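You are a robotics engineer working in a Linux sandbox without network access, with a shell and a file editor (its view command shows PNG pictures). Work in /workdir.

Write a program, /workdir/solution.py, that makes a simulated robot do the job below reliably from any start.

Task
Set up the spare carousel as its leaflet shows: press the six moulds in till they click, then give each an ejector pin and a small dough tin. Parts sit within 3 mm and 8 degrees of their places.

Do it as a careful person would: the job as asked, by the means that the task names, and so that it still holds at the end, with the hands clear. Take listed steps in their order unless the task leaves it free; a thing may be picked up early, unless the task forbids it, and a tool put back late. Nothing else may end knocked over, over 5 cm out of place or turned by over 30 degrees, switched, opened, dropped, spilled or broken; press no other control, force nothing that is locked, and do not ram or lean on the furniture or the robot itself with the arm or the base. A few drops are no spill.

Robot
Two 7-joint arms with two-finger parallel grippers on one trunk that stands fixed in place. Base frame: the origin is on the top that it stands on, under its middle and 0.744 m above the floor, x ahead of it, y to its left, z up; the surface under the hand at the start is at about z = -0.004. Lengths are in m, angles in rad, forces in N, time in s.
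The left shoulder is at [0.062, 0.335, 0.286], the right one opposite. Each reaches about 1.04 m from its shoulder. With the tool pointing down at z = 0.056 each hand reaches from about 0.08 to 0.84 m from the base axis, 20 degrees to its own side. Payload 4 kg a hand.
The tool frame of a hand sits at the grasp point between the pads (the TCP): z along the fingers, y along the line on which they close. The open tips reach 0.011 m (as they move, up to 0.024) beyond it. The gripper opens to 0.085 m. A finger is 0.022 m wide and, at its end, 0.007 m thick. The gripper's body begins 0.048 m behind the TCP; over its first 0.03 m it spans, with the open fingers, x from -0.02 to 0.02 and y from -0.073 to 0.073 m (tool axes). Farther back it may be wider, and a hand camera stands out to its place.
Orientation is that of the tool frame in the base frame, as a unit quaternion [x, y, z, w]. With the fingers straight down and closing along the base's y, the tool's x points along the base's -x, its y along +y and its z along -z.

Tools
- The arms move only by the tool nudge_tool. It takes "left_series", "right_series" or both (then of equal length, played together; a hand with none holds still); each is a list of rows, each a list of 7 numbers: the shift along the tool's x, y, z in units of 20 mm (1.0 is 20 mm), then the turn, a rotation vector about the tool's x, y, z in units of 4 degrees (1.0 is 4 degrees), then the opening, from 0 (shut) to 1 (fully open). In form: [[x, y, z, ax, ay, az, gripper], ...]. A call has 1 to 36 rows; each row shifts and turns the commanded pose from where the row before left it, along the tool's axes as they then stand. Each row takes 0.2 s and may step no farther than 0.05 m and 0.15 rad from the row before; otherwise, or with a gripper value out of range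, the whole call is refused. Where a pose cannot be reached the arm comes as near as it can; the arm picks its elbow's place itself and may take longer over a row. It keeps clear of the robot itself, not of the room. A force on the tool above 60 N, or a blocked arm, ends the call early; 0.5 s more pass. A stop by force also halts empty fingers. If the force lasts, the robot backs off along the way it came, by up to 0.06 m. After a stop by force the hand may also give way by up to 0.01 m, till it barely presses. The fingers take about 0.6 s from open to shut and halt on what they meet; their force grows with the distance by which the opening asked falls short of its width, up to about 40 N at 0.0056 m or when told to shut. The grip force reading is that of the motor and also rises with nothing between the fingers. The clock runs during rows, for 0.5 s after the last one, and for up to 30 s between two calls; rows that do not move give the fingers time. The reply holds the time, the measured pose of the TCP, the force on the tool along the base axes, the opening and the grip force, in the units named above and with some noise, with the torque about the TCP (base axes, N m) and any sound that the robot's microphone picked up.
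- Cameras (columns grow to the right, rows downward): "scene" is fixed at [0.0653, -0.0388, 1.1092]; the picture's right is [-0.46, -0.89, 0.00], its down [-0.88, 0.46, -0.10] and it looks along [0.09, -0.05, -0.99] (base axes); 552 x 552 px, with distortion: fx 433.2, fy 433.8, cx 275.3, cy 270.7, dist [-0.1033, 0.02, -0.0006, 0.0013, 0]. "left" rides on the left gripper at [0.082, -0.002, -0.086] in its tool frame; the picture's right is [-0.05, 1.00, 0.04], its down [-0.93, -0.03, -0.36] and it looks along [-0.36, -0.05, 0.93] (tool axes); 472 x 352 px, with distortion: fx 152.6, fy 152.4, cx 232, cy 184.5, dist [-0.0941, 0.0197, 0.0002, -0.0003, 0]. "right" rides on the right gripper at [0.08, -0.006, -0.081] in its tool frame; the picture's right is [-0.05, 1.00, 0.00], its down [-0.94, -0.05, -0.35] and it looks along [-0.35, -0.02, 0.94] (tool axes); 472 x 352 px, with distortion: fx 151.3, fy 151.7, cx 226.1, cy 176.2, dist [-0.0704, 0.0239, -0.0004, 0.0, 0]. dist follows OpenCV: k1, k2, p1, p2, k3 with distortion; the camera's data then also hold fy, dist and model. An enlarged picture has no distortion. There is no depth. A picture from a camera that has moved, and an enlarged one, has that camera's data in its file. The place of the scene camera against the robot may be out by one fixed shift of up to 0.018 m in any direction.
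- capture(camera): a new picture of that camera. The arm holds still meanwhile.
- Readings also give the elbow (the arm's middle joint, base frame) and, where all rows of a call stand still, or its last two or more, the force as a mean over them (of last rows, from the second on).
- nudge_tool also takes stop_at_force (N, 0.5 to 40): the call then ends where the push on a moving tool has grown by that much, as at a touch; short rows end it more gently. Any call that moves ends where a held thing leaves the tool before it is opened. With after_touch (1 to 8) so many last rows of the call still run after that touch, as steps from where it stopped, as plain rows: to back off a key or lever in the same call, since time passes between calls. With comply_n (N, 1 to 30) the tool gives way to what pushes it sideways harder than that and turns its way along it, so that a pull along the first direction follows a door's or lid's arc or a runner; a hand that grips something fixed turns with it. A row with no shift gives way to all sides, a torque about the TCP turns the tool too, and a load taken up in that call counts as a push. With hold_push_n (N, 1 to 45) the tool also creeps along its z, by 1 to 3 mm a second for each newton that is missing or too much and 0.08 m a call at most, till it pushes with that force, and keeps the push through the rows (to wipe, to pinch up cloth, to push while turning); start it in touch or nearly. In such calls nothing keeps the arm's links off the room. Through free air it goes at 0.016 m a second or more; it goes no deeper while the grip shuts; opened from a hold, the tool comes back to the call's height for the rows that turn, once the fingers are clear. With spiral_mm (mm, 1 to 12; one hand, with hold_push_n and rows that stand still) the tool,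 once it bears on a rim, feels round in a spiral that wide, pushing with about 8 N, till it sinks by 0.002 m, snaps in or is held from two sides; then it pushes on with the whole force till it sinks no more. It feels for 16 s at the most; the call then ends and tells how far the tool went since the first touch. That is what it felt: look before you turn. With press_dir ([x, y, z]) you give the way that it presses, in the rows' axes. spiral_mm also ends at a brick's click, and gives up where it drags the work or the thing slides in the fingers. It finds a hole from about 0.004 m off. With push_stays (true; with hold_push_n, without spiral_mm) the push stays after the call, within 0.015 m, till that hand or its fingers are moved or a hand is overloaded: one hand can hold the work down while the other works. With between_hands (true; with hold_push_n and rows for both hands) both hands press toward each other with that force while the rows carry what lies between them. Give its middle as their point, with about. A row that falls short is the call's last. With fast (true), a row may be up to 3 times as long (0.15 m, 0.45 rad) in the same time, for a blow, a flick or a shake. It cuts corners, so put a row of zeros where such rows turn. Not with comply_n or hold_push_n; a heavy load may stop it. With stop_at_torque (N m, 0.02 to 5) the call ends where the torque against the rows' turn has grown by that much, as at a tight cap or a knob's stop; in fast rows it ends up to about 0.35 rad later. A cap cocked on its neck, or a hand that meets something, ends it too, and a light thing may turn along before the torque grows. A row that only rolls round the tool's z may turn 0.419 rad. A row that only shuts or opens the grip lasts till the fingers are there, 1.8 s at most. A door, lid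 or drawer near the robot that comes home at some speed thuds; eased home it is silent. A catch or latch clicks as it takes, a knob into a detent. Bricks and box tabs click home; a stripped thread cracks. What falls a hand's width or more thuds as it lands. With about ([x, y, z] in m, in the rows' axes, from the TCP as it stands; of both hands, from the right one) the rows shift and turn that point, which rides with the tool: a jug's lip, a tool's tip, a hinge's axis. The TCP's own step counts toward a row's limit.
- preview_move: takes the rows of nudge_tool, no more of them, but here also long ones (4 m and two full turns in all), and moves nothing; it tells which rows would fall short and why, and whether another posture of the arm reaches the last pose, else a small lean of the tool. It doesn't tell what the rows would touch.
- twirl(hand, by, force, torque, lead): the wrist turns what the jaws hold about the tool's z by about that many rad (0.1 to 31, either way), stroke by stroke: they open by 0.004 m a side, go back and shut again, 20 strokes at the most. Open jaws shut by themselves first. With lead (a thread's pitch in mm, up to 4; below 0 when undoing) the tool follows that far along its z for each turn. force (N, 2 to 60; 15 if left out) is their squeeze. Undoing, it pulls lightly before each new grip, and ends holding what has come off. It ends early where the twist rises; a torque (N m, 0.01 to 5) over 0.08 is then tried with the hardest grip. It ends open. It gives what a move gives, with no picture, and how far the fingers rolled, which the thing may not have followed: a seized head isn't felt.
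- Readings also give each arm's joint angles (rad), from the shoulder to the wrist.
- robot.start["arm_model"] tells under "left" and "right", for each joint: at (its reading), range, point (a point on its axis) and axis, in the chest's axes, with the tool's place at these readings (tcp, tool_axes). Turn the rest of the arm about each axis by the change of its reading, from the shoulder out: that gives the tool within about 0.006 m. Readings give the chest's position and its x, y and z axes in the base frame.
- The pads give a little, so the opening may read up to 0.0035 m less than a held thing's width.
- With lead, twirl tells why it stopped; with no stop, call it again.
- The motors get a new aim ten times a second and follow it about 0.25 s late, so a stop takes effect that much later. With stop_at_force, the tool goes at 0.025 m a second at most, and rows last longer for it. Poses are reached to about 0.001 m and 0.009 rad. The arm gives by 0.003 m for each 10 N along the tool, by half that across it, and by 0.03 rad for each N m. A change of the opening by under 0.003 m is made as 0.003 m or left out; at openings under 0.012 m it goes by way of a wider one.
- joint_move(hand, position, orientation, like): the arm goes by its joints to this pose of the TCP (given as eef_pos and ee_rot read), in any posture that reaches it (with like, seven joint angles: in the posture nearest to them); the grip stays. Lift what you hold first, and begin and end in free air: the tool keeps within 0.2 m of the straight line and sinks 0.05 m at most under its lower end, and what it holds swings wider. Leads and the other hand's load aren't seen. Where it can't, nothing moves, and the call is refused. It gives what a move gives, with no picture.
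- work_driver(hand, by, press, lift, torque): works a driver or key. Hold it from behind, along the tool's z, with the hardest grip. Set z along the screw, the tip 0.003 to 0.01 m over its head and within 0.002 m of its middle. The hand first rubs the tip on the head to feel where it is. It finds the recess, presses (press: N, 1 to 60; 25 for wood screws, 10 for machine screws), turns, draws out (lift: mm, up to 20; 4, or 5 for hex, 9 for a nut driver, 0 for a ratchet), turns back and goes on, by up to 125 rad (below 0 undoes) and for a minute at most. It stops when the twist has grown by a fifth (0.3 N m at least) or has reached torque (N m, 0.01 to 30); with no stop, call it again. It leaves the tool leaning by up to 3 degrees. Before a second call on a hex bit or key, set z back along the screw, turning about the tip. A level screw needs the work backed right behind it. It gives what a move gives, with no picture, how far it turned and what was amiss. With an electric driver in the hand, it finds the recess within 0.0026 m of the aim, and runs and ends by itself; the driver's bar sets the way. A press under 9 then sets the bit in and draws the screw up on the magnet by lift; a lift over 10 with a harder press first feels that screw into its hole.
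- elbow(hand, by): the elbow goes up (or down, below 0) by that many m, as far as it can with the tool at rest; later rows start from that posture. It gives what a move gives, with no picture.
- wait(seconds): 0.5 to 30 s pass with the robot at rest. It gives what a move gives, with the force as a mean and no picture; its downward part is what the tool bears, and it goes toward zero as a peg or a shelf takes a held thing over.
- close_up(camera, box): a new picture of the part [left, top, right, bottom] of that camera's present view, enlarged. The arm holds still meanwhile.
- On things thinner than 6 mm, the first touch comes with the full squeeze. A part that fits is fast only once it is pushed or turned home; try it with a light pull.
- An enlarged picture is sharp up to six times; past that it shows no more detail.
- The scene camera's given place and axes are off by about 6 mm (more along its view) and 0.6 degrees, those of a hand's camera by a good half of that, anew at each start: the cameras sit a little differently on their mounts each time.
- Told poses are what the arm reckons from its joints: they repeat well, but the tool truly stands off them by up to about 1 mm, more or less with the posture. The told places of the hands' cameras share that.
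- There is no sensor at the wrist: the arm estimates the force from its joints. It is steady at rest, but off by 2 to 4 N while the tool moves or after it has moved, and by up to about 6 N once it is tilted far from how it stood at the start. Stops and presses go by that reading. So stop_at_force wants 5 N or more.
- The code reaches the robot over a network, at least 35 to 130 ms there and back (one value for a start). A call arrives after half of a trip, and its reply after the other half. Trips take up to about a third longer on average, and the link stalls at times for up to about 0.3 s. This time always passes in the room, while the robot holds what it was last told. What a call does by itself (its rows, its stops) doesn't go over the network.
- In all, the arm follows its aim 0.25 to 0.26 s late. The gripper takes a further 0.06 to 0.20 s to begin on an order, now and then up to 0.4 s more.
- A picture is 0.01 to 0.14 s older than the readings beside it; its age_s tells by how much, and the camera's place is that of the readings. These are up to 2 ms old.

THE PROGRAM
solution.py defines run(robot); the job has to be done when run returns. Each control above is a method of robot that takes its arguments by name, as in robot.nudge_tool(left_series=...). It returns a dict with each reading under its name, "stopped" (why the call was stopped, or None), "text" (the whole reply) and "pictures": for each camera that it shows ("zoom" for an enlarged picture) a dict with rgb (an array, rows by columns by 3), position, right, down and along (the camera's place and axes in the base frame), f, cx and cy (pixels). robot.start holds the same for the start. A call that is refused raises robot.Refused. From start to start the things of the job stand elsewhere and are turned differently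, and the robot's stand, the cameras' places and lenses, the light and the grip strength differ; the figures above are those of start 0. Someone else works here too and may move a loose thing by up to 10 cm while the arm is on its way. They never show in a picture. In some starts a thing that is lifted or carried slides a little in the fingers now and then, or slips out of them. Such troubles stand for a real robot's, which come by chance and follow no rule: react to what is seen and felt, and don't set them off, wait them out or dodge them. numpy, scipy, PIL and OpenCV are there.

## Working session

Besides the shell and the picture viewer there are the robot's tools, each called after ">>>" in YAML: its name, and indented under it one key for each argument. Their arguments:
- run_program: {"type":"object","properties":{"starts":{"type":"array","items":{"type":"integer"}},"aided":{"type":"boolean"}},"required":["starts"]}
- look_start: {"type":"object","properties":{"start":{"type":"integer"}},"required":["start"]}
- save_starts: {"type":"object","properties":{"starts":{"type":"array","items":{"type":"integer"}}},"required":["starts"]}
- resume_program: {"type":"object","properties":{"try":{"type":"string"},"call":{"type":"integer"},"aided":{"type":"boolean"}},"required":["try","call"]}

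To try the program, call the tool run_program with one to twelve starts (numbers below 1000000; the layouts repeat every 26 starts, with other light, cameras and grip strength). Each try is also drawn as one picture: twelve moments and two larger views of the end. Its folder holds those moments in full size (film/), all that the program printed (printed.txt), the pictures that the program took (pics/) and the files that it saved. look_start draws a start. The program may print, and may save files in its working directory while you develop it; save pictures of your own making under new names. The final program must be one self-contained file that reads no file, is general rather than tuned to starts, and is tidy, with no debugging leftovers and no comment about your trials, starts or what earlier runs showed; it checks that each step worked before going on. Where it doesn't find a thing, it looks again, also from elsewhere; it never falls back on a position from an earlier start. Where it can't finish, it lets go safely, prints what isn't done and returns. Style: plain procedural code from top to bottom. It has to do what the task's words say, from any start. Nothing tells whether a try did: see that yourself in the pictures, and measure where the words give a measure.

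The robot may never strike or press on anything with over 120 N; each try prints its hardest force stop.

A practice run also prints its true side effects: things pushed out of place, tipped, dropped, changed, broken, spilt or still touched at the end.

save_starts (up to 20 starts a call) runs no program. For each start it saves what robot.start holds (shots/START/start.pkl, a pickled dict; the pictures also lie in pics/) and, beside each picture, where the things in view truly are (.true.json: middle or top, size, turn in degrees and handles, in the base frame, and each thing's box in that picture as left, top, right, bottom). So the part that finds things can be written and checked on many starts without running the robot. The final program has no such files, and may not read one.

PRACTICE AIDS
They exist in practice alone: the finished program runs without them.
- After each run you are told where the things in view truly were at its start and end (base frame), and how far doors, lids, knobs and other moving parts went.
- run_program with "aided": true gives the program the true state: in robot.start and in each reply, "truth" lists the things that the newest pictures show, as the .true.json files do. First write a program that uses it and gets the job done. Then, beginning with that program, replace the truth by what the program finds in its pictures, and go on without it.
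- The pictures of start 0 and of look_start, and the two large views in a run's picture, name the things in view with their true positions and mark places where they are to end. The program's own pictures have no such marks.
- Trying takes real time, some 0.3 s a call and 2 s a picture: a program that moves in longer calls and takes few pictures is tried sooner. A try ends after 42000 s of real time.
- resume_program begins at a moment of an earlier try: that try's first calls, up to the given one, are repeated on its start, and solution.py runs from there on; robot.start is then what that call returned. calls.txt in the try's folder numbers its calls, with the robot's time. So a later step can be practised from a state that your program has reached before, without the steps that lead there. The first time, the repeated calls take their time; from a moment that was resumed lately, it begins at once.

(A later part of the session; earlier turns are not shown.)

View /workdir/dev/v/b.png

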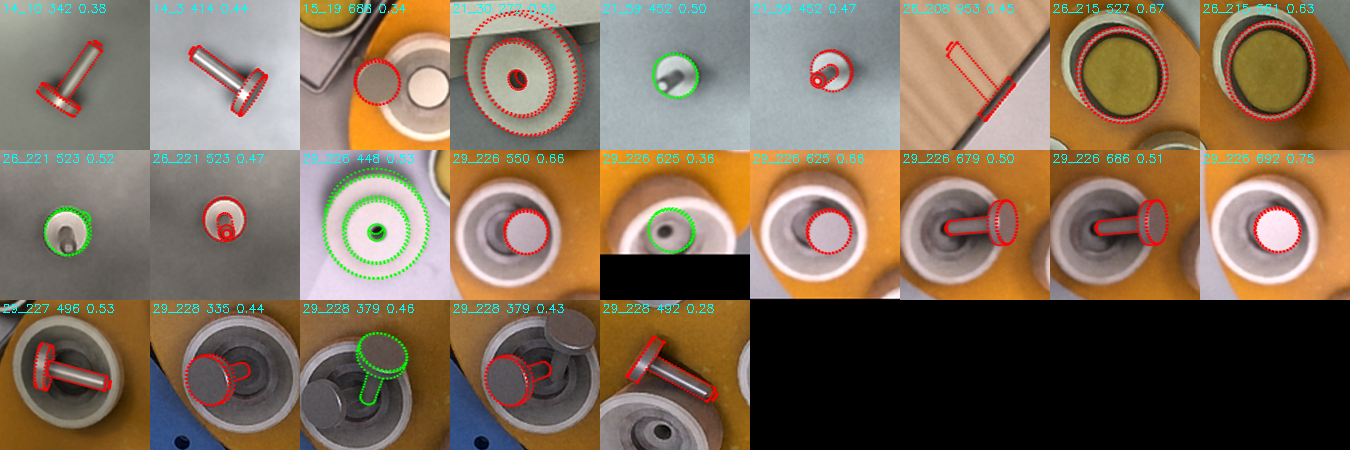

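>>> run_program:
  starts: [237,238,239,240,241,242,243,244,245,246]

```text
start 237: the program ran to its end; ended at 778 s after 492 calls; force stops 0; side effects: none; picture: runs/033_start237/film.png
truly, at the start (base frame, m): steel ejector pin middle [0.079, -0.593, 0.018], turned -45.0 degrees; small dough tin middle [0.25, -0.851, 0.011], turned -152.0 degrees; steel ejector pin middle [0.543, -0.546, 0.018], turned 131.0 degrees; small dough tin middle [0.219, -0.942, 0.011], turned -99.0 degrees; steel ejector pin middle [0.163, -0.637, 0.018], turned 167.0 degrees; small dough tin middle [0.362, -0.908, 0.011], turned 37.0 degrees; steel ejector pin middle [0.146, -0.405, 0.018], turned 76.0 degrees; small dough tin middle [0.305, -0.954, 0.011], turned 176.0 degrees; steel ejector pin middle [0.17, -0.698, 0.018], turned -24.0 degrees; small dough tin middle [0.45, -0.934, 0.011], turned 70.0 degrees; steel ejector pin middle [0.547, -0.691, 0.018], turned -77.0 degrees; small dough tin middle [0.367, -1.028, 0.011], turned -50.0 degrees; small nylon mould middle [0.245, -0.416, 0.016], turned -77.0 degrees; small nylon mould middle [0.249, -0.311, 0.016], turned 97.0 degrees; small nylon mould middle [0.382, -0.414, 0.016], turned -84.0 degrees; small nylon mould middle [0.357, -0.315, 0.016], turned -99.0 degrees
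truly, at the end (base frame, m): steel ejector pin middle [0.389, -0.572, 0.044], turned 15.0 degrees; small dough tin middle [0.316, -0.624, 0.073], turned -132.0 degrees; steel ejector pin middle [0.471, -0.607, 0.044], turned -104.0 degrees; small dough tin middle [0.326, -0.714, 0.073], turned -85.0 degrees; steel ejector pin middle [0.481, -0.697, 0.044], turned -178.0 degrees; small dough tin middle [0.47, -0.607, 0.073], turned 98.0 degrees; steel ejector pin middle [0.326, -0.715, 0.044], turned 63.0 degrees; small dough tin middle [0.388, -0.571, 0.073], turned -153.0 degrees; steel ejector pin middle [0.408, -0.751, 0.044], turned 9.0 degrees; small dough tin middle [0.408, -0.75, 0.073], turned 79.0 degrees; steel ejector pin middle [0.316, -0.625, 0.044], turned 65.0 degrees; small dough tin middle [0.481, -0.696, 0.073], turned -19.0 degrees; small nylon mould middle [0.326, -0.714, 0.057], turned 54.0 degrees; small nylon mould middle [0.389, -0.571, 0.057], turned 49.0 degrees; small nylon mould middle [0.481, -0.697, 0.057], turned -115.0 degrees; small nylon mould middle [0.471, -0.608, 0.057], turned -122.0 degrees
                                                                                                                                                                                                                                                                                                                                                                                                                                                                                                                                                                                                                                                                                                                                                                                                                                                                                                                                                                                                                                                                                                                                                                                                                                                                                               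                                                                                                                                                                                                                                                                                                                                                                                                                                                                                                                                                                                                                                                                                                                                                                                                                                                                                                                                                                                                                                                                                                                                                                                                                                                                                                   .

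start 238: the program ran to its end; ended at 734 s after 507 calls; force stops 0; side effects: none; picture: runs/033_start238/film.png
truly, at the start (base frame, m): steel ejector pin middle [0.201, -0.171, 0.016], turned 148.0 degrees; small dough tin middle [0.245, -0.293, 0.009], turned 90.0 degrees; steel ejector pin middle [0.223, 0.053, 0.016], turned 34.0 degrees; small dough tin middle [0.297, -0.406, 0.009], turned 36.0 degrees; steel ejector pin middle [0.439, 0.066, 0.016], turned -4.0 degrees; small dough tin middle [0.312, -0.288, 0.009], turned 47.0 degrees; steel ejector pin middle [0.097, -0.117, 0.016], turned -75.0 degrees; small dough tin middle [0.364, -0.328, 0.009], turned 105.0 degrees; steel ejector pin middle [0.12, 0.0, 0.016], turned 127.0 degrees; small dough tin middle [0.397, -0.233, 0.009], turned -24.0 degrees; steel ejector pin middle [0.476, 0.077, 0.016], turned -83.0 degrees; small dough tin middle [0.429, -0.304, 0.009], turned -21.0 degrees; small nylon mould middle [0.508, 0.272, 0.014], turned 60.0 degrees; small nylon mould middle [0.167, 0.273, 0.014], turned -65.0 degrees; small nylon mould middle [0.256, 0.227, 0.014], turned -166.0 degrees; small nylon mould middle [0.36, 0.255, 0.014], turned -125.0 degrees
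truly, at the end (base frame, m): small dough tin middle [0.272, -0.102, 0.068], turned 98.0 degrees; steel ejector pin middle [0.328, 0.034, 0.04], turned 46.0 degrees; small dough tin middle [0.26, -0.017, 0.068], turned 43.0 degrees; small dough tin middle [0.328, 0.035, 0.068], turned 27.0 degrees; small dough tin middle [0.419, -0.081, 0.068], turned 126.0 degrees; steel ejector pin middle [0.272, -0.102, 0.04], turned 121.0 degrees; small dough tin middle [0.407, 0.003, 0.068], turned -4.0 degrees; small dough tin middle [0.351, -0.134, 0.068], turned -60.0 degrees; small nylon mould middle [0.407, 0.003, 0.052], turned 94.0 degrees; small nylon mould middle [0.351, -0.134, 0.052], turned -59.0 degrees; small nylon mould middle [0.328, 0.035, 0.052], turned 175.0 degrees; small nylon mould middle [0.261, -0.017, 0.052], turned -125.0 degrees; small nylon mould middle [0.272, -0.102, 0.052], turned 117.0 degrees; small nylon mould middle [0.419, -0.082, 0.052], turned 144.0 degrees; push bar middle [0.127, 0.582, 0.015], turned -65.0 degrees; bar rest middle [0.127, 0.582, 0.003], turned -65.0 degrees
                                                                                                                                                                                                                                                                                                                                                                                                                                                                                                                                                                                                                                                                                                                                                                                                                                                                                                                                                                                                                                                                                                                                                                                                                                                                                                                           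                                                                                                                                                                                                                                                                                                                                                                                                                                                                                                                                                                                                                                                                                                                                                                                                                                                                                                                                                                                                                                                                                                                                                                                                                                                                       .

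start 239: the program ran to its end; ended at 1204 s after 685 calls; force stops 0; side effects: none; picture: runs/033_start239/film.png
truly, at the start (base frame, m): steel ejector pin middle [0.053, 0.083, 0.013], turned 157.0 degrees; small dough tin middle [0.26, -0.303, 0.006], turned 95.0 degrees; steel ejector pin middle [0.065, -0.102, 0.013], turned 70.0 degrees; small dough tin middle [0.22, -0.398, 0.006], turned -117.0 degrees; steel ejector pin middle [0.167, 0.075, 0.013], turned -68.0 degrees; small dough tin middle [0.305, -0.35, 0.006], turned -105.0 degrees; steel ejector pin middle [0.435, 0.101, 0.013], turned 165.0 degrees; small dough tin middle [0.302, -0.429, 0.006], turned 60.0 degrees; steel ejector pin middle [0.119, -0.013, 0.013], turned 144.0 degrees; small dough tin middle [0.387, -0.348, 0.006], turned 47.0 degrees; steel ejector pin middle [0.151, -0.097, 0.013], turned 83.0 degrees; small dough tin middle [0.374, -0.445, 0.006], turned -117.0 degrees; small nylon mould middle [0.135, -0.171, 0.011], turned 125.0 degrees; small nylon mould middle [0.097, 0.168, 0.011], turned 39.0 degrees; small nylon mould middle [0.291, 0.108, 0.011], turned -80.0 degrees; small nylon mould middle [0.236, 0.225, 0.011], turned -92.0 degrees
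truly, at the end (base frame, m): steel ejector pin middle [0.317, -0.23, 0.037], turned 162.0 degrees; small dough tin middle [0.39, -0.102, 0.064], turned 126.0 degrees; small dough tin middle [0.243, -0.188, 0.064], turned -97.0 degrees; steel ejector pin middle [0.317, -0.06, 0.037], turned 48.0 degrees; small dough tin middle [0.316, -0.061, 0.064], turned -47.0 degrees; steel ejector pin middle [0.244, -0.103, 0.037], turned 125.0 degrees; small dough tin middle [0.39, -0.188, 0.064], turned 100.0 degrees; steel ejector pin middle [0.243, -0.188, 0.037], turned 143.0 degrees; small dough tin middle [0.316, -0.23, 0.064], turned 69.0 degrees; small dough tin middle [0.243, -0.104, 0.064], turned -48.0 degrees; small nylon mould middle [0.243, -0.188, 0.049], turned 92.0 degrees; small nylon mould middle [0.39, -0.188, 0.049], turned 39.0 degrees; small nylon mould middle [0.317, -0.06, 0.049], turned -99.0 degrees; small nylon mould middle [0.317, -0.23, 0.049], turned -142.0 degrees; small nylon mould middle [0.39, -0.103, 0.049], turned 22.0 degrees; small nylon mould middle [0.243, -0.103, 0.049], turned -75.0 degrees
                                                                                                                                                                                                                                                                                                                                                                                                                                                                                                                                                                                                                                                                                                                                                                                                                                                                                                                                                                                                                                                                                                                                                                                                                                                                                                       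                                                                                                                                                                                                                                                                                                                                                                                                                                                                                                                                                                                                                                                                                                                                                                                                                                                                                                                                                                                                                                                                                                                                                                                                                                                                                           .

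start 240: the program ran to its end; ended at 746 s after 528 calls; force stops 0; side effects: none; picture: runs/033_start240/film.png
truly, at the start (base frame, m): steel ejector pin middle [0.145, 0.038, 0.013], turned -155.0 degrees; small dough tin middle [0.27, -0.382, 0.006], turned 69.0 degrees; steel ejector pin middle [0.469, -0.036, 0.013], turned 175.0 degrees; small dough tin middle [0.21, -0.458, 0.006], turned -157.0 degrees; steel ejector pin middle [0.208, -0.036, 0.013], turned -74.0 degrees; small dough tin middle [0.338, -0.385, 0.006], turned -33.0 degrees; steel ejector pin middle [0.222, 0.195, 0.013], turned 64.0 degrees; small dough tin middle [0.286, -0.467, 0.006], turned 140.0 degrees; steel ejector pin middle [0.436, -0.279, 0.013], turned 66.0 degrees; small dough tin middle [0.406, -0.4, 0.006], turned 77.0 degrees; steel ejector pin middle [0.225, -0.128, 0.013], turned 18.0 degrees; small dough tin middle [0.382, -0.516, 0.006], turned 3.0 degrees; small nylon mould middle [0.155, -0.155, 0.011], turned -140.0 degrees; small nylon mould middle [0.24, 0.122, 0.011], turned -82.0 degrees; small nylon mould middle [0.331, 0.089, 0.011], turned 176.0 degrees; small nylon mould middle [0.326, 0.208, 0.011], turned -66.0 degrees
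truly, at the end (base frame, m): steel ejector pin middle [0.439, -0.096, 0.037], turned -95.0 degrees; small dough tin middle [0.378, -0.229, 0.064], turned 79.0 degrees; small dough tin middle [0.292, -0.11, 0.064], turned -77.0 degrees; small dough tin middle [0.438, -0.095, 0.064], turned -43.0 degrees; steel ejector pin middle [0.301, -0.194, 0.037], turned 29.0 degrees; small dough tin middle [0.361, -0.061, 0.064], turned -150.0 degrees; small dough tin middle [0.3, -0.194, 0.064], turned 117.0 degrees; small dough tin middle [0.446, -0.181, 0.064], turned 53.0 degrees; small nylon mould middle [0.439, -0.096, 0.049], turned -119.0 degrees; small nylon mould middle [0.447, -0.181, 0.049], turned -132.0 degrees; small nylon mould middle [0.292, -0.11, 0.049], turned 155.0 degrees; small nylon mould middle [0.362, -0.061, 0.049], turned -91.0 degrees; small nylon mould middle [0.378, -0.23, 0.049], turned -48.0 degrees; small nylon mould middle [0.3, -0.195, 0.049], turned 129.0 degrees; push bar middle [0.167, 0.559, 0.013], turned -116.0 degrees; bar rest middle [0.167, 0.559, 0.0], turned -116.0 degrees
                                                                                                                                                                                                                                                                                                                                                                                                                                                                                                                                                                                                                                                                                                                                                                                                                                                                                                                                                                                                                                                                                                                                                                                                                                                                                                                     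                                                                                                                                                                                                                                                                                                                                                                                                                                                                                                                                                                                                                                                                                                                                                                                                                                                                                                                                                                                                                                                                                                                                                                                                                                                                             .

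start 241: the program ran to its end; ended at 826 s after 557 calls; force stops 0; side effects: none; picture: runs/033_start241/film.png
truly, at the start (base frame, m): steel ejector pin middle [0.489, -0.328, 0.013], turned 99.0 degrees; small dough tin middle [0.349, -0.55, 0.003], turned 86.0 degrees; steel ejector pin middle [0.46, 0.055, 0.008], turned -107.0 degrees; small dough tin middle [0.383, -0.653, 0.003], turned 50.0 degrees; steel ejector pin middle [0.567, -0.388, 0.008], turned 41.0 degrees; small dough tin middle [0.431, -0.53, 0.003], turned -178.0 degrees; steel ejector pin middle [0.206, -0.383, 0.008], turned 177.0 degrees; small dough tin middle [0.454, -0.646, 0.003], turned 106.0 degrees; steel ejector pin middle [0.197, -0.264, 0.008], turned 166.0 degrees; small dough tin middle [0.501, -0.541, 0.003], turned 68.0 degrees; steel ejector pin middle [0.217, -0.102, 0.008], turned 54.0 degrees; small dough tin middle [0.521, -0.612, 0.003], turned -38.0 degrees; small nylon mould middle [0.06, -0.176, 0.006], turned 166.0 degrees; small nylon mould middle [0.099, -0.019, 0.006], turned 179.0 degrees; small nylon mould middle [0.345, -0.057, 0.006], turned -85.0 degrees; small nylon mould middle [0.198, -0.002, 0.006], turned -31.0 degrees
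truly, at the end (base frame, m): small dough tin middle [0.394, -0.226, 0.057], turned 147.0 degrees; small dough tin middle [0.43, -0.383, 0.057], turned 80.0 degrees; small dough tin middle [0.471, -0.251, 0.057], turned -138.0 degrees; small dough tin middle [0.353, -0.36, 0.057], turned 136.0 degrees; small dough tin middle [0.335, -0.281, 0.057], turned 109.0 degrees; small dough tin middle [0.489, -0.328, 0.057], turned -8.0 degrees; small nylon mould middle [0.395, -0.226, 0.042], turned 136.0 degrees; small nylon mould middle [0.43, -0.383, 0.042], turned -12.0 degrees; small nylon mould middle [0.336, -0.281, 0.042], turned -116.0 degrees; small nylon mould middle [0.471, -0.25, 0.042], turned -90.0 degrees; small nylon mould middle [0.353, -0.359, 0.042], turned -137.0 degrees; small nylon mould middle [0.489, -0.328, 0.042], turned 26.0 degrees; steel nozzle middle [0.261, 0.548, 0.019], turned -77.0 degrees; steel nozzle middle [0.202, 0.535, 0.019], turned -77.0 degrees; steel nozzle middle [0.142, 0.521, 0.019], turned -77.0 degrees; nozzle rack middle [0.202, 0.535, 0.007], turned -77.0 degrees
                                                                                                                                                                                                                                                                                                                                                                                                                                                                                                                                                                                                                                                                                                                                                                                                                                                                                                                                                                                                                                                                                                                                                                                                                                                                                                                       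                                                                                                                                                                                                                                                                                                                                                                                                                                                                                                                                                                                                                                                                                                                                                                                                                                                                                                                                                                                                                                                                                                                                                                                                                                                                           .

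start 242: the program ran to its end; ended at 739 s after 515 calls; force stops 0; side effects: none; picture: runs/033_start242/film.png
truly, at the start (base frame, m): steel ejector pin middle [0.325, 0.065, 0.017], turned 97.0 degrees; small dough tin middle [0.213, -0.476, 0.012], turned 8.0 degrees; steel ejector pin middle [0.286, -0.095, 0.017], turned -82.0 degrees; small dough tin middle [0.154, -0.588, 0.012], turned -176.0 degrees; steel ejector pin middle [0.586, -0.047, 0.017], turned 147.0 degrees; small dough tin middle [0.261, -0.533, 0.012], turned 160.0 degrees; steel ejector pin middle [0.195, -0.312, 0.017], turned -171.0 degrees; small dough tin middle [0.23, -0.613, 0.012], turned 112.0 degrees; steel ejector pin middle [0.271, 0.142, 0.017], turned -95.0 degrees; small dough tin middle [0.364, -0.524, 0.012], turned 175.0 degrees; steel ejector pin middle [0.527, -0.059, 0.017], turned 74.0 degrees; small dough tin middle [0.332, -0.634, 0.012], turned -117.0 degrees; small nylon mould middle [0.093, -0.225, 0.016], turned -171.0 degrees; small nylon mould middle [0.272, 0.017, 0.016], turned -95.0 degrees; small nylon mould middle [0.208, -0.232, 0.016], turned -129.0 degrees; small nylon mould middle [0.359, 0.019, 0.016], turned -99.0 degrees
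truly, at the end (base frame, m): steel ejector pin middle [0.345, -0.405, 0.04], turned 25.0 degrees; small dough tin middle [0.277, -0.285, 0.065], turned 60.0 degrees; small dough tin middle [0.414, -0.288, 0.065], turned -95.0 degrees; small dough tin middle [0.276, -0.365, 0.065], turned -164.0 degrees; small dough tin middle [0.346, -0.247, 0.065], turned -167.0 degrees; steel ejector pin middle [0.346, -0.247, 0.04], turned -108.0 degrees; small dough tin middle [0.413, -0.366, 0.065], turned -165.0 degrees; small dough tin middle [0.344, -0.405, 0.065], turned -77.0 degrees; small nylon mould middle [0.276, -0.365, 0.051], turned -120.0 degrees; small nylon mould middle [0.414, -0.287, 0.051], turned -126.0 degrees; small nylon mould middle [0.277, -0.286, 0.051], turned -143.0 degrees; small nylon mould middle [0.346, -0.247, 0.051], turned -78.0 degrees; small nylon mould middle [0.413, -0.367, 0.051], turned -137.0 degrees; small nylon mould middle [0.344, -0.405, 0.051], turned -147.0 degrees; steel nozzle middle [0.312, 0.577, 0.029], turned -97.0 degrees; steel nozzle middle [0.373, 0.569, 0.029], turned -97.0 degrees
                                                                                                                                                                                                                                                                                                                                                                                                                                                                                                                                                                                                                                                                                                                                                                                                                                                                                                                                                                                                                                                                                                                                                                                                                                                                                                 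                                                                                                                                                                                                                                                                                                                                                                                                                                                                                                                                                                                                                                                                                                                                                                                                                                                                                                                                                                                                                                                                                                                                                                                                                                                                                                 .

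start 243: the program ran to its end; ended at 786 s after 520 calls; force stops 0; side effects: none; picture: runs/033_start243/film.png
truly, at the start (base frame, m): steel ejector pin middle [0.379, 0.253, 0.01], turned 49.0 degrees; small dough tin middle [0.102, -0.112, 0.004], turned 176.0 degrees; steel ejector pin middle [0.49, 0.087, 0.01], turned 127.0 degrees; small dough tin middle [0.095, -0.183, 0.004], turned 141.0 degrees; steel ejector pin middle [0.16, 0.105, 0.01], turned -173.0 degrees; small dough tin middle [0.166, -0.108, 0.004], turned -81.0 degrees; steel ejector pin middle [0.132, 0.186, 0.01], turned 39.0 degrees; small dough tin middle [0.165, -0.184, 0.004], turned 100.0 degrees; steel ejector pin middle [0.217, 0.028, 0.01], turned -95.0 degrees; small dough tin middle [0.271, -0.122, 0.004], turned 145.0 degrees; steel ejector pin middle [0.427, -0.094, 0.01], turned 23.0 degrees; small dough tin middle [0.269, -0.21, 0.004], turned -43.0 degrees; small nylon mould middle [0.269, 0.306, 0.008], turned 140.0 degrees; small nylon mould middle [0.262, 0.407, 0.008], turned 163.0 degrees; small nylon mould middle [0.69, 0.247, 0.008], turned 155.0 degrees; small nylon mould middle [0.373, 0.433, 0.008], turned 77.0 degrees
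truly, at the end (base frame, m): small dough tin middle [0.418, -0.018, 0.061], turned 175.0 degrees; small dough tin middle [0.371, 0.119, 0.061], turned 100.0 degrees; steel ejector pin middle [0.371, 0.118, 0.034], turned -127.0 degrees; small dough tin middle [0.277, 0.009, 0.061], turned -100.0 degrees; steel ejector pin middle [0.293, 0.091, 0.034], turned 67.0 degrees; small dough tin middle [0.34, -0.044, 0.061], turned 101.0 degrees; small dough tin middle [0.292, 0.09, 0.061], turned -165.0 degrees; small dough tin middle [0.434, 0.064, 0.061], turned -24.0 degrees; small nylon mould middle [0.434, 0.064, 0.046], turned 110.0 degrees; small nylon mould middle [0.293, 0.091, 0.046], turned 93.0 degrees; small nylon mould middle [0.371, 0.118, 0.046], turned 65.0 degrees; small nylon mould middle [0.34, -0.045, 0.046], turned 15.0 degrees; small nylon mould middle [0.277, 0.009, 0.046], turned 173.0 degrees; small nylon mould middle [0.419, -0.017, 0.046], turned -152.0 degrees; white piston middle [0.293, 0.538, 0.044], turned -65.0 degrees
                                                                                                                                                                                                                                                                                                                                                                                                                                                                                                                                                                                                                                                                                                                                                                                                                                                                                                                                                                                                                                                                                                                                                                                                                                                                                                                                                                                    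                                                                                                                                                                                                                                                                                                                                                                                                                                                                                                                                                                                                                                                                                                                                                                                                                                                                                                                                                                                                                                                                                                                                                                                                              .

start 244: the program ran to its end; ended at 1059 s after 656 calls; force stops 0; side effects: none; picture: runs/033_start244/film.png
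truly, at the start (base frame, m): steel ejector pin middle [0.125, -0.11, 0.015], turned -86.0 degrees; small dough tin middle [0.181, -0.391, 0.008], turned 29.0 degrees; steel ejector pin middle [0.209, 0.012, 0.015], turned -82.0 degrees; small dough tin middle [0.2, -0.475, 0.008], turned 68.0 degrees; steel ejector pin middle [0.155, -0.248, 0.015], turned -136.0 degrees; small dough tin middle [0.28, -0.363, 0.008], turned 100.0 degrees; steel ejector pin middle [0.446, 0.188, 0.015], turned -10.0 degrees; small dough tin middle [0.284, -0.465, 0.008], turned 146.0 degrees; steel ejector pin middle [0.164, -0.172, 0.015], turned -69.0 degrees; small dough tin middle [0.386, -0.34, 0.008], turned 12.0 degrees; steel ejector pin middle [0.472, 0.131, 0.015], turned -84.0 degrees; small dough tin middle [0.406, -0.417, 0.008], turned 95.0 degrees; small nylon mould middle [0.192, 0.125, 0.013], turned 159.0 degrees; small nylon mould middle [0.066, 0.138, 0.013], turned -6.0 degrees; small nylon mould middle [0.297, 0.038, 0.013], turned -99.0 degrees; small nylon mould middle [0.297, 0.169, 0.013], turned -18.0 degrees
truly, at the end (base frame, m): small dough tin middle [0.249, -0.26, 0.069], turned 102.0 degrees; small dough tin middle [0.237, -0.173, 0.069], turned 158.0 degrees; small dough tin middle [0.329, -0.294, 0.069], turned -170.0 degrees; steel ejector pin middle [0.307, -0.12, 0.04], turned 6.0 degrees; small dough tin middle [0.398, -0.241, 0.069], turned 177.0 degrees; small dough tin middle [0.307, -0.119, 0.069], turned 112.0 degrees; steel ejector pin middle [0.388, -0.154, 0.04], turned -147.0 degrees; small dough tin middle [0.387, -0.154, 0.069], turned 145.0 degrees; small nylon mould middle [0.388, -0.153, 0.053], turned 162.0 degrees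; small nylon mould middle [0.307, -0.119, 0.053], turned 3.0 degrees; small nylon mould middle [0.248, -0.26, 0.053], turned -135.0 degrees; small nylon mould middle [0.329, -0.294, 0.053], turned -53.0 degrees; small nylon mould middle [0.399, -0.241, 0.053], turned -20.0 degrees; small nylon mould middle [0.237, -0.173, 0.053], turned 167.0 degrees; steel nozzle middle [0.121, 0.615, 0.023], turned -80.0 degrees; steel nozzle middle [0.179, 0.625, 0.023], turned -80.0 degrees
                                                                                                                                                                                                                                                                                                                                                                                                                                                                                                                                                                                                                                                                                                                                                                                                                                                                                                                                                                                                                                                                                                                                                                                                                                                                                                                                                                                                                                                                                                                                                                                                                                                                                                                                                                                                                                                                                                                                                                                            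                                                                                                                                                                                                                                                                                                                                                                                                                                                                                                                                                                                                      .

start 245: the program ran to its end; ended at 840 s after 539 calls; force stops 0; side effects: none; picture: runs/033_start245/film.png
truly, at the start (base frame, m): steel ejector pin middle [0.125, -0.21, 0.01], turned 123.0 degrees; small dough tin middle [0.175, -0.353, 0.003], turned -72.0 degrees; steel ejector pin middle [0.374, 0.097, 0.01], turned -112.0 degrees; small dough tin middle [0.198, -0.418, 0.003], turned 128.0 degrees; steel ejector pin middle [0.154, -0.029, 0.01], turned -121.0 degrees; small dough tin middle [0.262, -0.344, 0.003], turned -38.0 degrees; steel ejector pin middle [0.327, 0.091, 0.01], turned 93.0 degrees; small dough tin middle [0.265, -0.432, 0.003], turned -4.0 degrees; steel ejector pin middle [0.094, 0.19, 0.01], turned 109.0 degrees; small dough tin middle [0.364, -0.332, 0.003], turned 157.0 degrees; steel ejector pin middle [0.269, 0.094, 0.01], turned -132.0 degrees; small dough tin middle [0.374, -0.404, 0.003], turned 179.0 degrees; small nylon mould middle [0.233, 0.233, 0.008], turned 151.0 degrees; small nylon mould middle [0.534, 0.208, 0.008], turned 86.0 degrees; small nylon mould middle [0.03, 0.1, 0.008], turned 72.0 degrees; small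 nylon mould middle [0.343, 0.146, 0.008], turned -125.0 degrees
truly, at the end (base frame, m): small dough tin middle [0.372, -0.09, 0.062], turned -126.0 degrees; small dough tin middle [0.223, -0.175, 0.062], turned -163.0 degrees; small dough tin middle [0.223, -0.088, 0.062], turned -38.0 degrees; small dough tin middle [0.296, -0.219, 0.062], turned 55.0 degrees; steel ejector pin middle [0.222, -0.175, 0.034], turned 163.0 degrees; small dough tin middle [0.372, -0.176, 0.062], turned 168.0 degrees; small dough tin middle [0.298, -0.047, 0.062], turned -103.0 degrees; small nylon mould middle [0.372, -0.177, 0.047], turned 111.0 degrees; small nylon mould middle [0.298, -0.047, 0.047], turned 104.0 degrees; small nylon mould middle [0.222, -0.175, 0.047], turned 61.0 degrees; small nylon mould middle [0.372, -0.09, 0.047], turned -157.0 degrees; small nylon mould middle [0.223, -0.089, 0.047], turned -35.0 degrees; small nylon mould middle [0.297, -0.219, 0.047], turned 82.0 degrees; steel nozzle middle [0.165, 0.757, 0.017], turned -95.0 degrees; push bar middle [0.226, 0.594, 0.01], turned -92.0 degrees; steel nozzle middle [0.222, 0.752, 0.017], turned -95.0 degrees
                                                                                                                                                                                                                                                                                                                                                                                                                                                                                                                                                                                                                                                                                                                                                                                                                                                                                                                                                                                                                                                                                                                                                                                                                                                 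                                                                                                                                                                                                                                                                                                                                                                                                                                                                                                                                                                                                                                                                                                                                                                                                                                                                                                                                                                                                                                                                                                                                                                                                                                                                                                                                                 .

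start 246: the program ran to its end; ended at 949 s after 606 calls; force stops 0; side effects: none; picture: runs/033_start246/film.png
truly, at the start (base frame, m): steel ejector pin middle [0.155, -0.154, 0.014], turned -94.0 degrees; steel ejector pin middle [0.153, -0.247, 0.014], turned 16.0 degrees; small dough tin middle [0.108, -0.57, 0.009], turned -177.0 degrees; steel ejector pin middle [0.091, -0.103, 0.014], turned 175.0 degrees; small dough tin middle [0.203, -0.511, 0.009], turned 136.0 degrees; steel ejector pin middle [0.162, -0.198, 0.014], turned 51.0 degrees; small dough tin middle [0.154, -0.613, 0.009], turned 107.0 degrees; steel ejector pin middle [0.386, -0.175, 0.014], turned -165.0 degrees; small dough tin middle [0.258, -0.547, 0.009], turned 148.0 degrees; steel ejector pin middle [0.501, 0.046, 0.014], turned 66.0 degrees; small dough tin middle [0.241, -0.632, 0.009], turned -99.0 degrees; small nylon mould middle [0.222, -0.025, 0.012], turned -94.0 degrees; small nylon mould middle [0.37, 0.081, 0.012], turned -94.0 degrees; small nylon mould middle [0.302, 0.03, 0.012], turned -20.0 degrees; small nylon mould middle [0.141, 0.098, 0.012], turned 132.0 degrees; small nylon mould middle [0.368, -0.01, 0.012], turned 175.0 degrees
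truly, at the end (base frame, m): small dough tin middle [0.224, -0.311, 0.062], turned -14.0 degrees; small dough tin middle [0.29, -0.355, 0.062], turned -108.0 degrees; small dough tin middle [0.231, -0.232, 0.062], turned -144.0 degrees; small dough tin middle [0.368, -0.243, 0.062], turned 167.0 degrees; small dough tin middle [0.361, -0.322, 0.062], turned -161.0 degrees; small dough tin middle [0.303, -0.198, 0.062], turned -9.0 degrees; small nylon mould middle [0.225, -0.311, 0.048], turned -113.0 degrees; small nylon mould middle [0.303, -0.198, 0.048], turned -114.0 degrees; small nylon mould middle [0.362, -0.322, 0.048], turned -53.0 degrees; small nylon mould middle [0.232, -0.232, 0.048], turned 109.0 degrees; small nylon mould middle [0.29, -0.356, 0.048], turned -29.0 degrees; small nylon mould middle [0.368, -0.243, 0.048], turned -77.0 degrees; steel nozzle middle [0.262, 0.584, 0.026], turned -85.0 degrees; steel nozzle middle [0.324, 0.59, 0.026], turned -85.0 degrees; nozzle rack middle [0.324, 0.59, 0.013], turned -85.0 degrees; steel nozzle middle [0.386, 0.596, 0.026], turned -85.0 degrees
                                                                                                                                                                                                                                                                                                                                                                                                                                                                                                                                                                                                                                                                                                                                                                                                                                                                                                                                                                                                                                                                                                                                                                                                                                                                                                                   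                                                                                                                                                                                                                                                                                                                                                                                                                                                                                                                                                                                                                                                                                                                                                                                                                                                                                                                                                                                                                                                                                                                                                                                                                                                                               .
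```

```bash
cd /workdir && python3 dev/ev2.py 033 | cut -c1-230
```

```text
== 033_start237
  #180 mould R 245,-416,34 s3 t-12 l-12 c0: SLIP#189 TF S#190 (0.57 325,-435,-3 z-1.00)
  #197 mould R 324,-434,-1 z-1.00 sN t-29 l150 c0: rest 150,-785 t60 z-0.02 S#214 (0.45 175,-773,27 z0.01)
== 033_start238
== 033_start239
  #314 pin L 166,75,31 s3 t-0 l-0 c0: SLIP#323 TF S#324 (0.36 128,69,6 z0.23)
  #336 pin R 127,68,5 z0.23 sN t-3 l-80 c1: rest 340,144 t-10 z0.33 S#351 (0.66 338,248,7 z0.97)
  #358 pin R 337,142,5 z0.24 s1 t37 l-39 c1: NOT SEATED #380 pin [-0.15 -0.85  0.  ] 0.30 PF S#380 COUNTED #388 pin 1
  #407 pin R 52,83,31 s4 t-12 l-12 c0: SLIP#416 TF S#417 (0.56 22,140,-2 z0.98)
  #424 pin R 21,140,-6 z-1.00 sN t-41 l140 c0: rest 309,107 t40 z-0.18 S#439 (0.56 338,248,1 z0.90)
  #446 pin R 280,118,6 z0.25 s4 t37 l-39 c1: NOT SEATED #468 pin [-1.3  0.8  0. ] 0.23 PF S#468 COUNTED #476 pin 4
  #476 pin L 64,-102,31 s0 t-0 l-0 c0: SLIP#491 TRAVEL FAILED #491 left [ 0.3649 -0.0728  0.1415] PF S#492 (0.56 70,-174,-1 z0.99)
  #499 pin R 70,-173,-6 z-1.00 sN t-41 l140 c1: rest 367,81 t50 z-0.01 S#522 (0.45 338,248,9 z1.00)
  #529 pin R 383,52,6 z0.27 s0 t29 l-45 c3: NOT SEATED #551 pin [ 1.   -7.15  0.  ] 0.21 PF S#551 COUNTED #559 pin 0
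== 033_start240
  #149 mould R 412,133,27 s3 t-0 l-0 c0: gone TF S#155
== 033_start241 FISH #131 [ 0.4889 -0.3284  0.0339] rest 179,85 t-30 z0.25 S#152 (0.51 270,126,9 z0.98)
  #281 mould L 98,-19,22 s4 t-22 l-22 c0: HOME PRESS #334 True
== 033_start242
  #335 pin L 196,-313,35 s0 t-12 l-12 c0: !! REFUSED left jm [ 0.4388 -0.2838  0.1392] q [1.1  1.16 0.   0.45 0.2  1.47 1.85] it found no way there; not
== 033_start243
  #149 mould L 607,336,24 s5 t-0 l-0 c0: gone TF S#155
== 033_start244
  #132 mould R 296,37,30 s1 t-0 l-0 c0: SLIP#143 TRAVEL FAILED #143 right [ 0.2765 -0.1446  0.1342] PF S#144 (0.59 266,115,-6 z-1.00)
  #151 mould R 266,115,-3 z-1.00 sN t-29 l150 c0: rest 369,148 t60 z-0.02 S#169 (0.49 391,167,25 z-0.00)
  #177 mould L 390,166,25 z-0.00 sN t-30 l60 c3: rest 556,182 t30 z0.87 S#200
  #516 tin R 386,-340,17 s1 t-0 l-0 c0: NOT SEATED #535 tin [1.65 1.65 0.  ] 0.81 PF S#535 COUNTED #543 tin 1
  #602 tin R 181,-392,17 s3 t-22 l-22 c0: NOT SEATED #620 tin [2.15 0.5  0.  ] 0.81 PF S#620 (0.55 248,-259,74 z1.00)
== 033_start245
  #207 mould R 194,103,25 s4 t-0 l-0 c0: gone TF S#213
== 033_start246
  #153 mould R 141,95,28 s5 t-0 l-0 c0: gone TF S#159
  #190 mould R 367,-11,28 s0 t-0 l-0 c0: SLIP#199 TF S#200 (0.64 435,-22,-4 z-1.00)
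  #207 mould R 434,-22,-3 z-1.00 sN t-29 l150 c0: rest 356,129 t60 z-0.01 S#224 (0.49 354,157,21 z0.00)
  #232 mould R 354,156,23 z0.00 sN t0 l90 c0: rest 386,163 t60 z0.86 S#249
```

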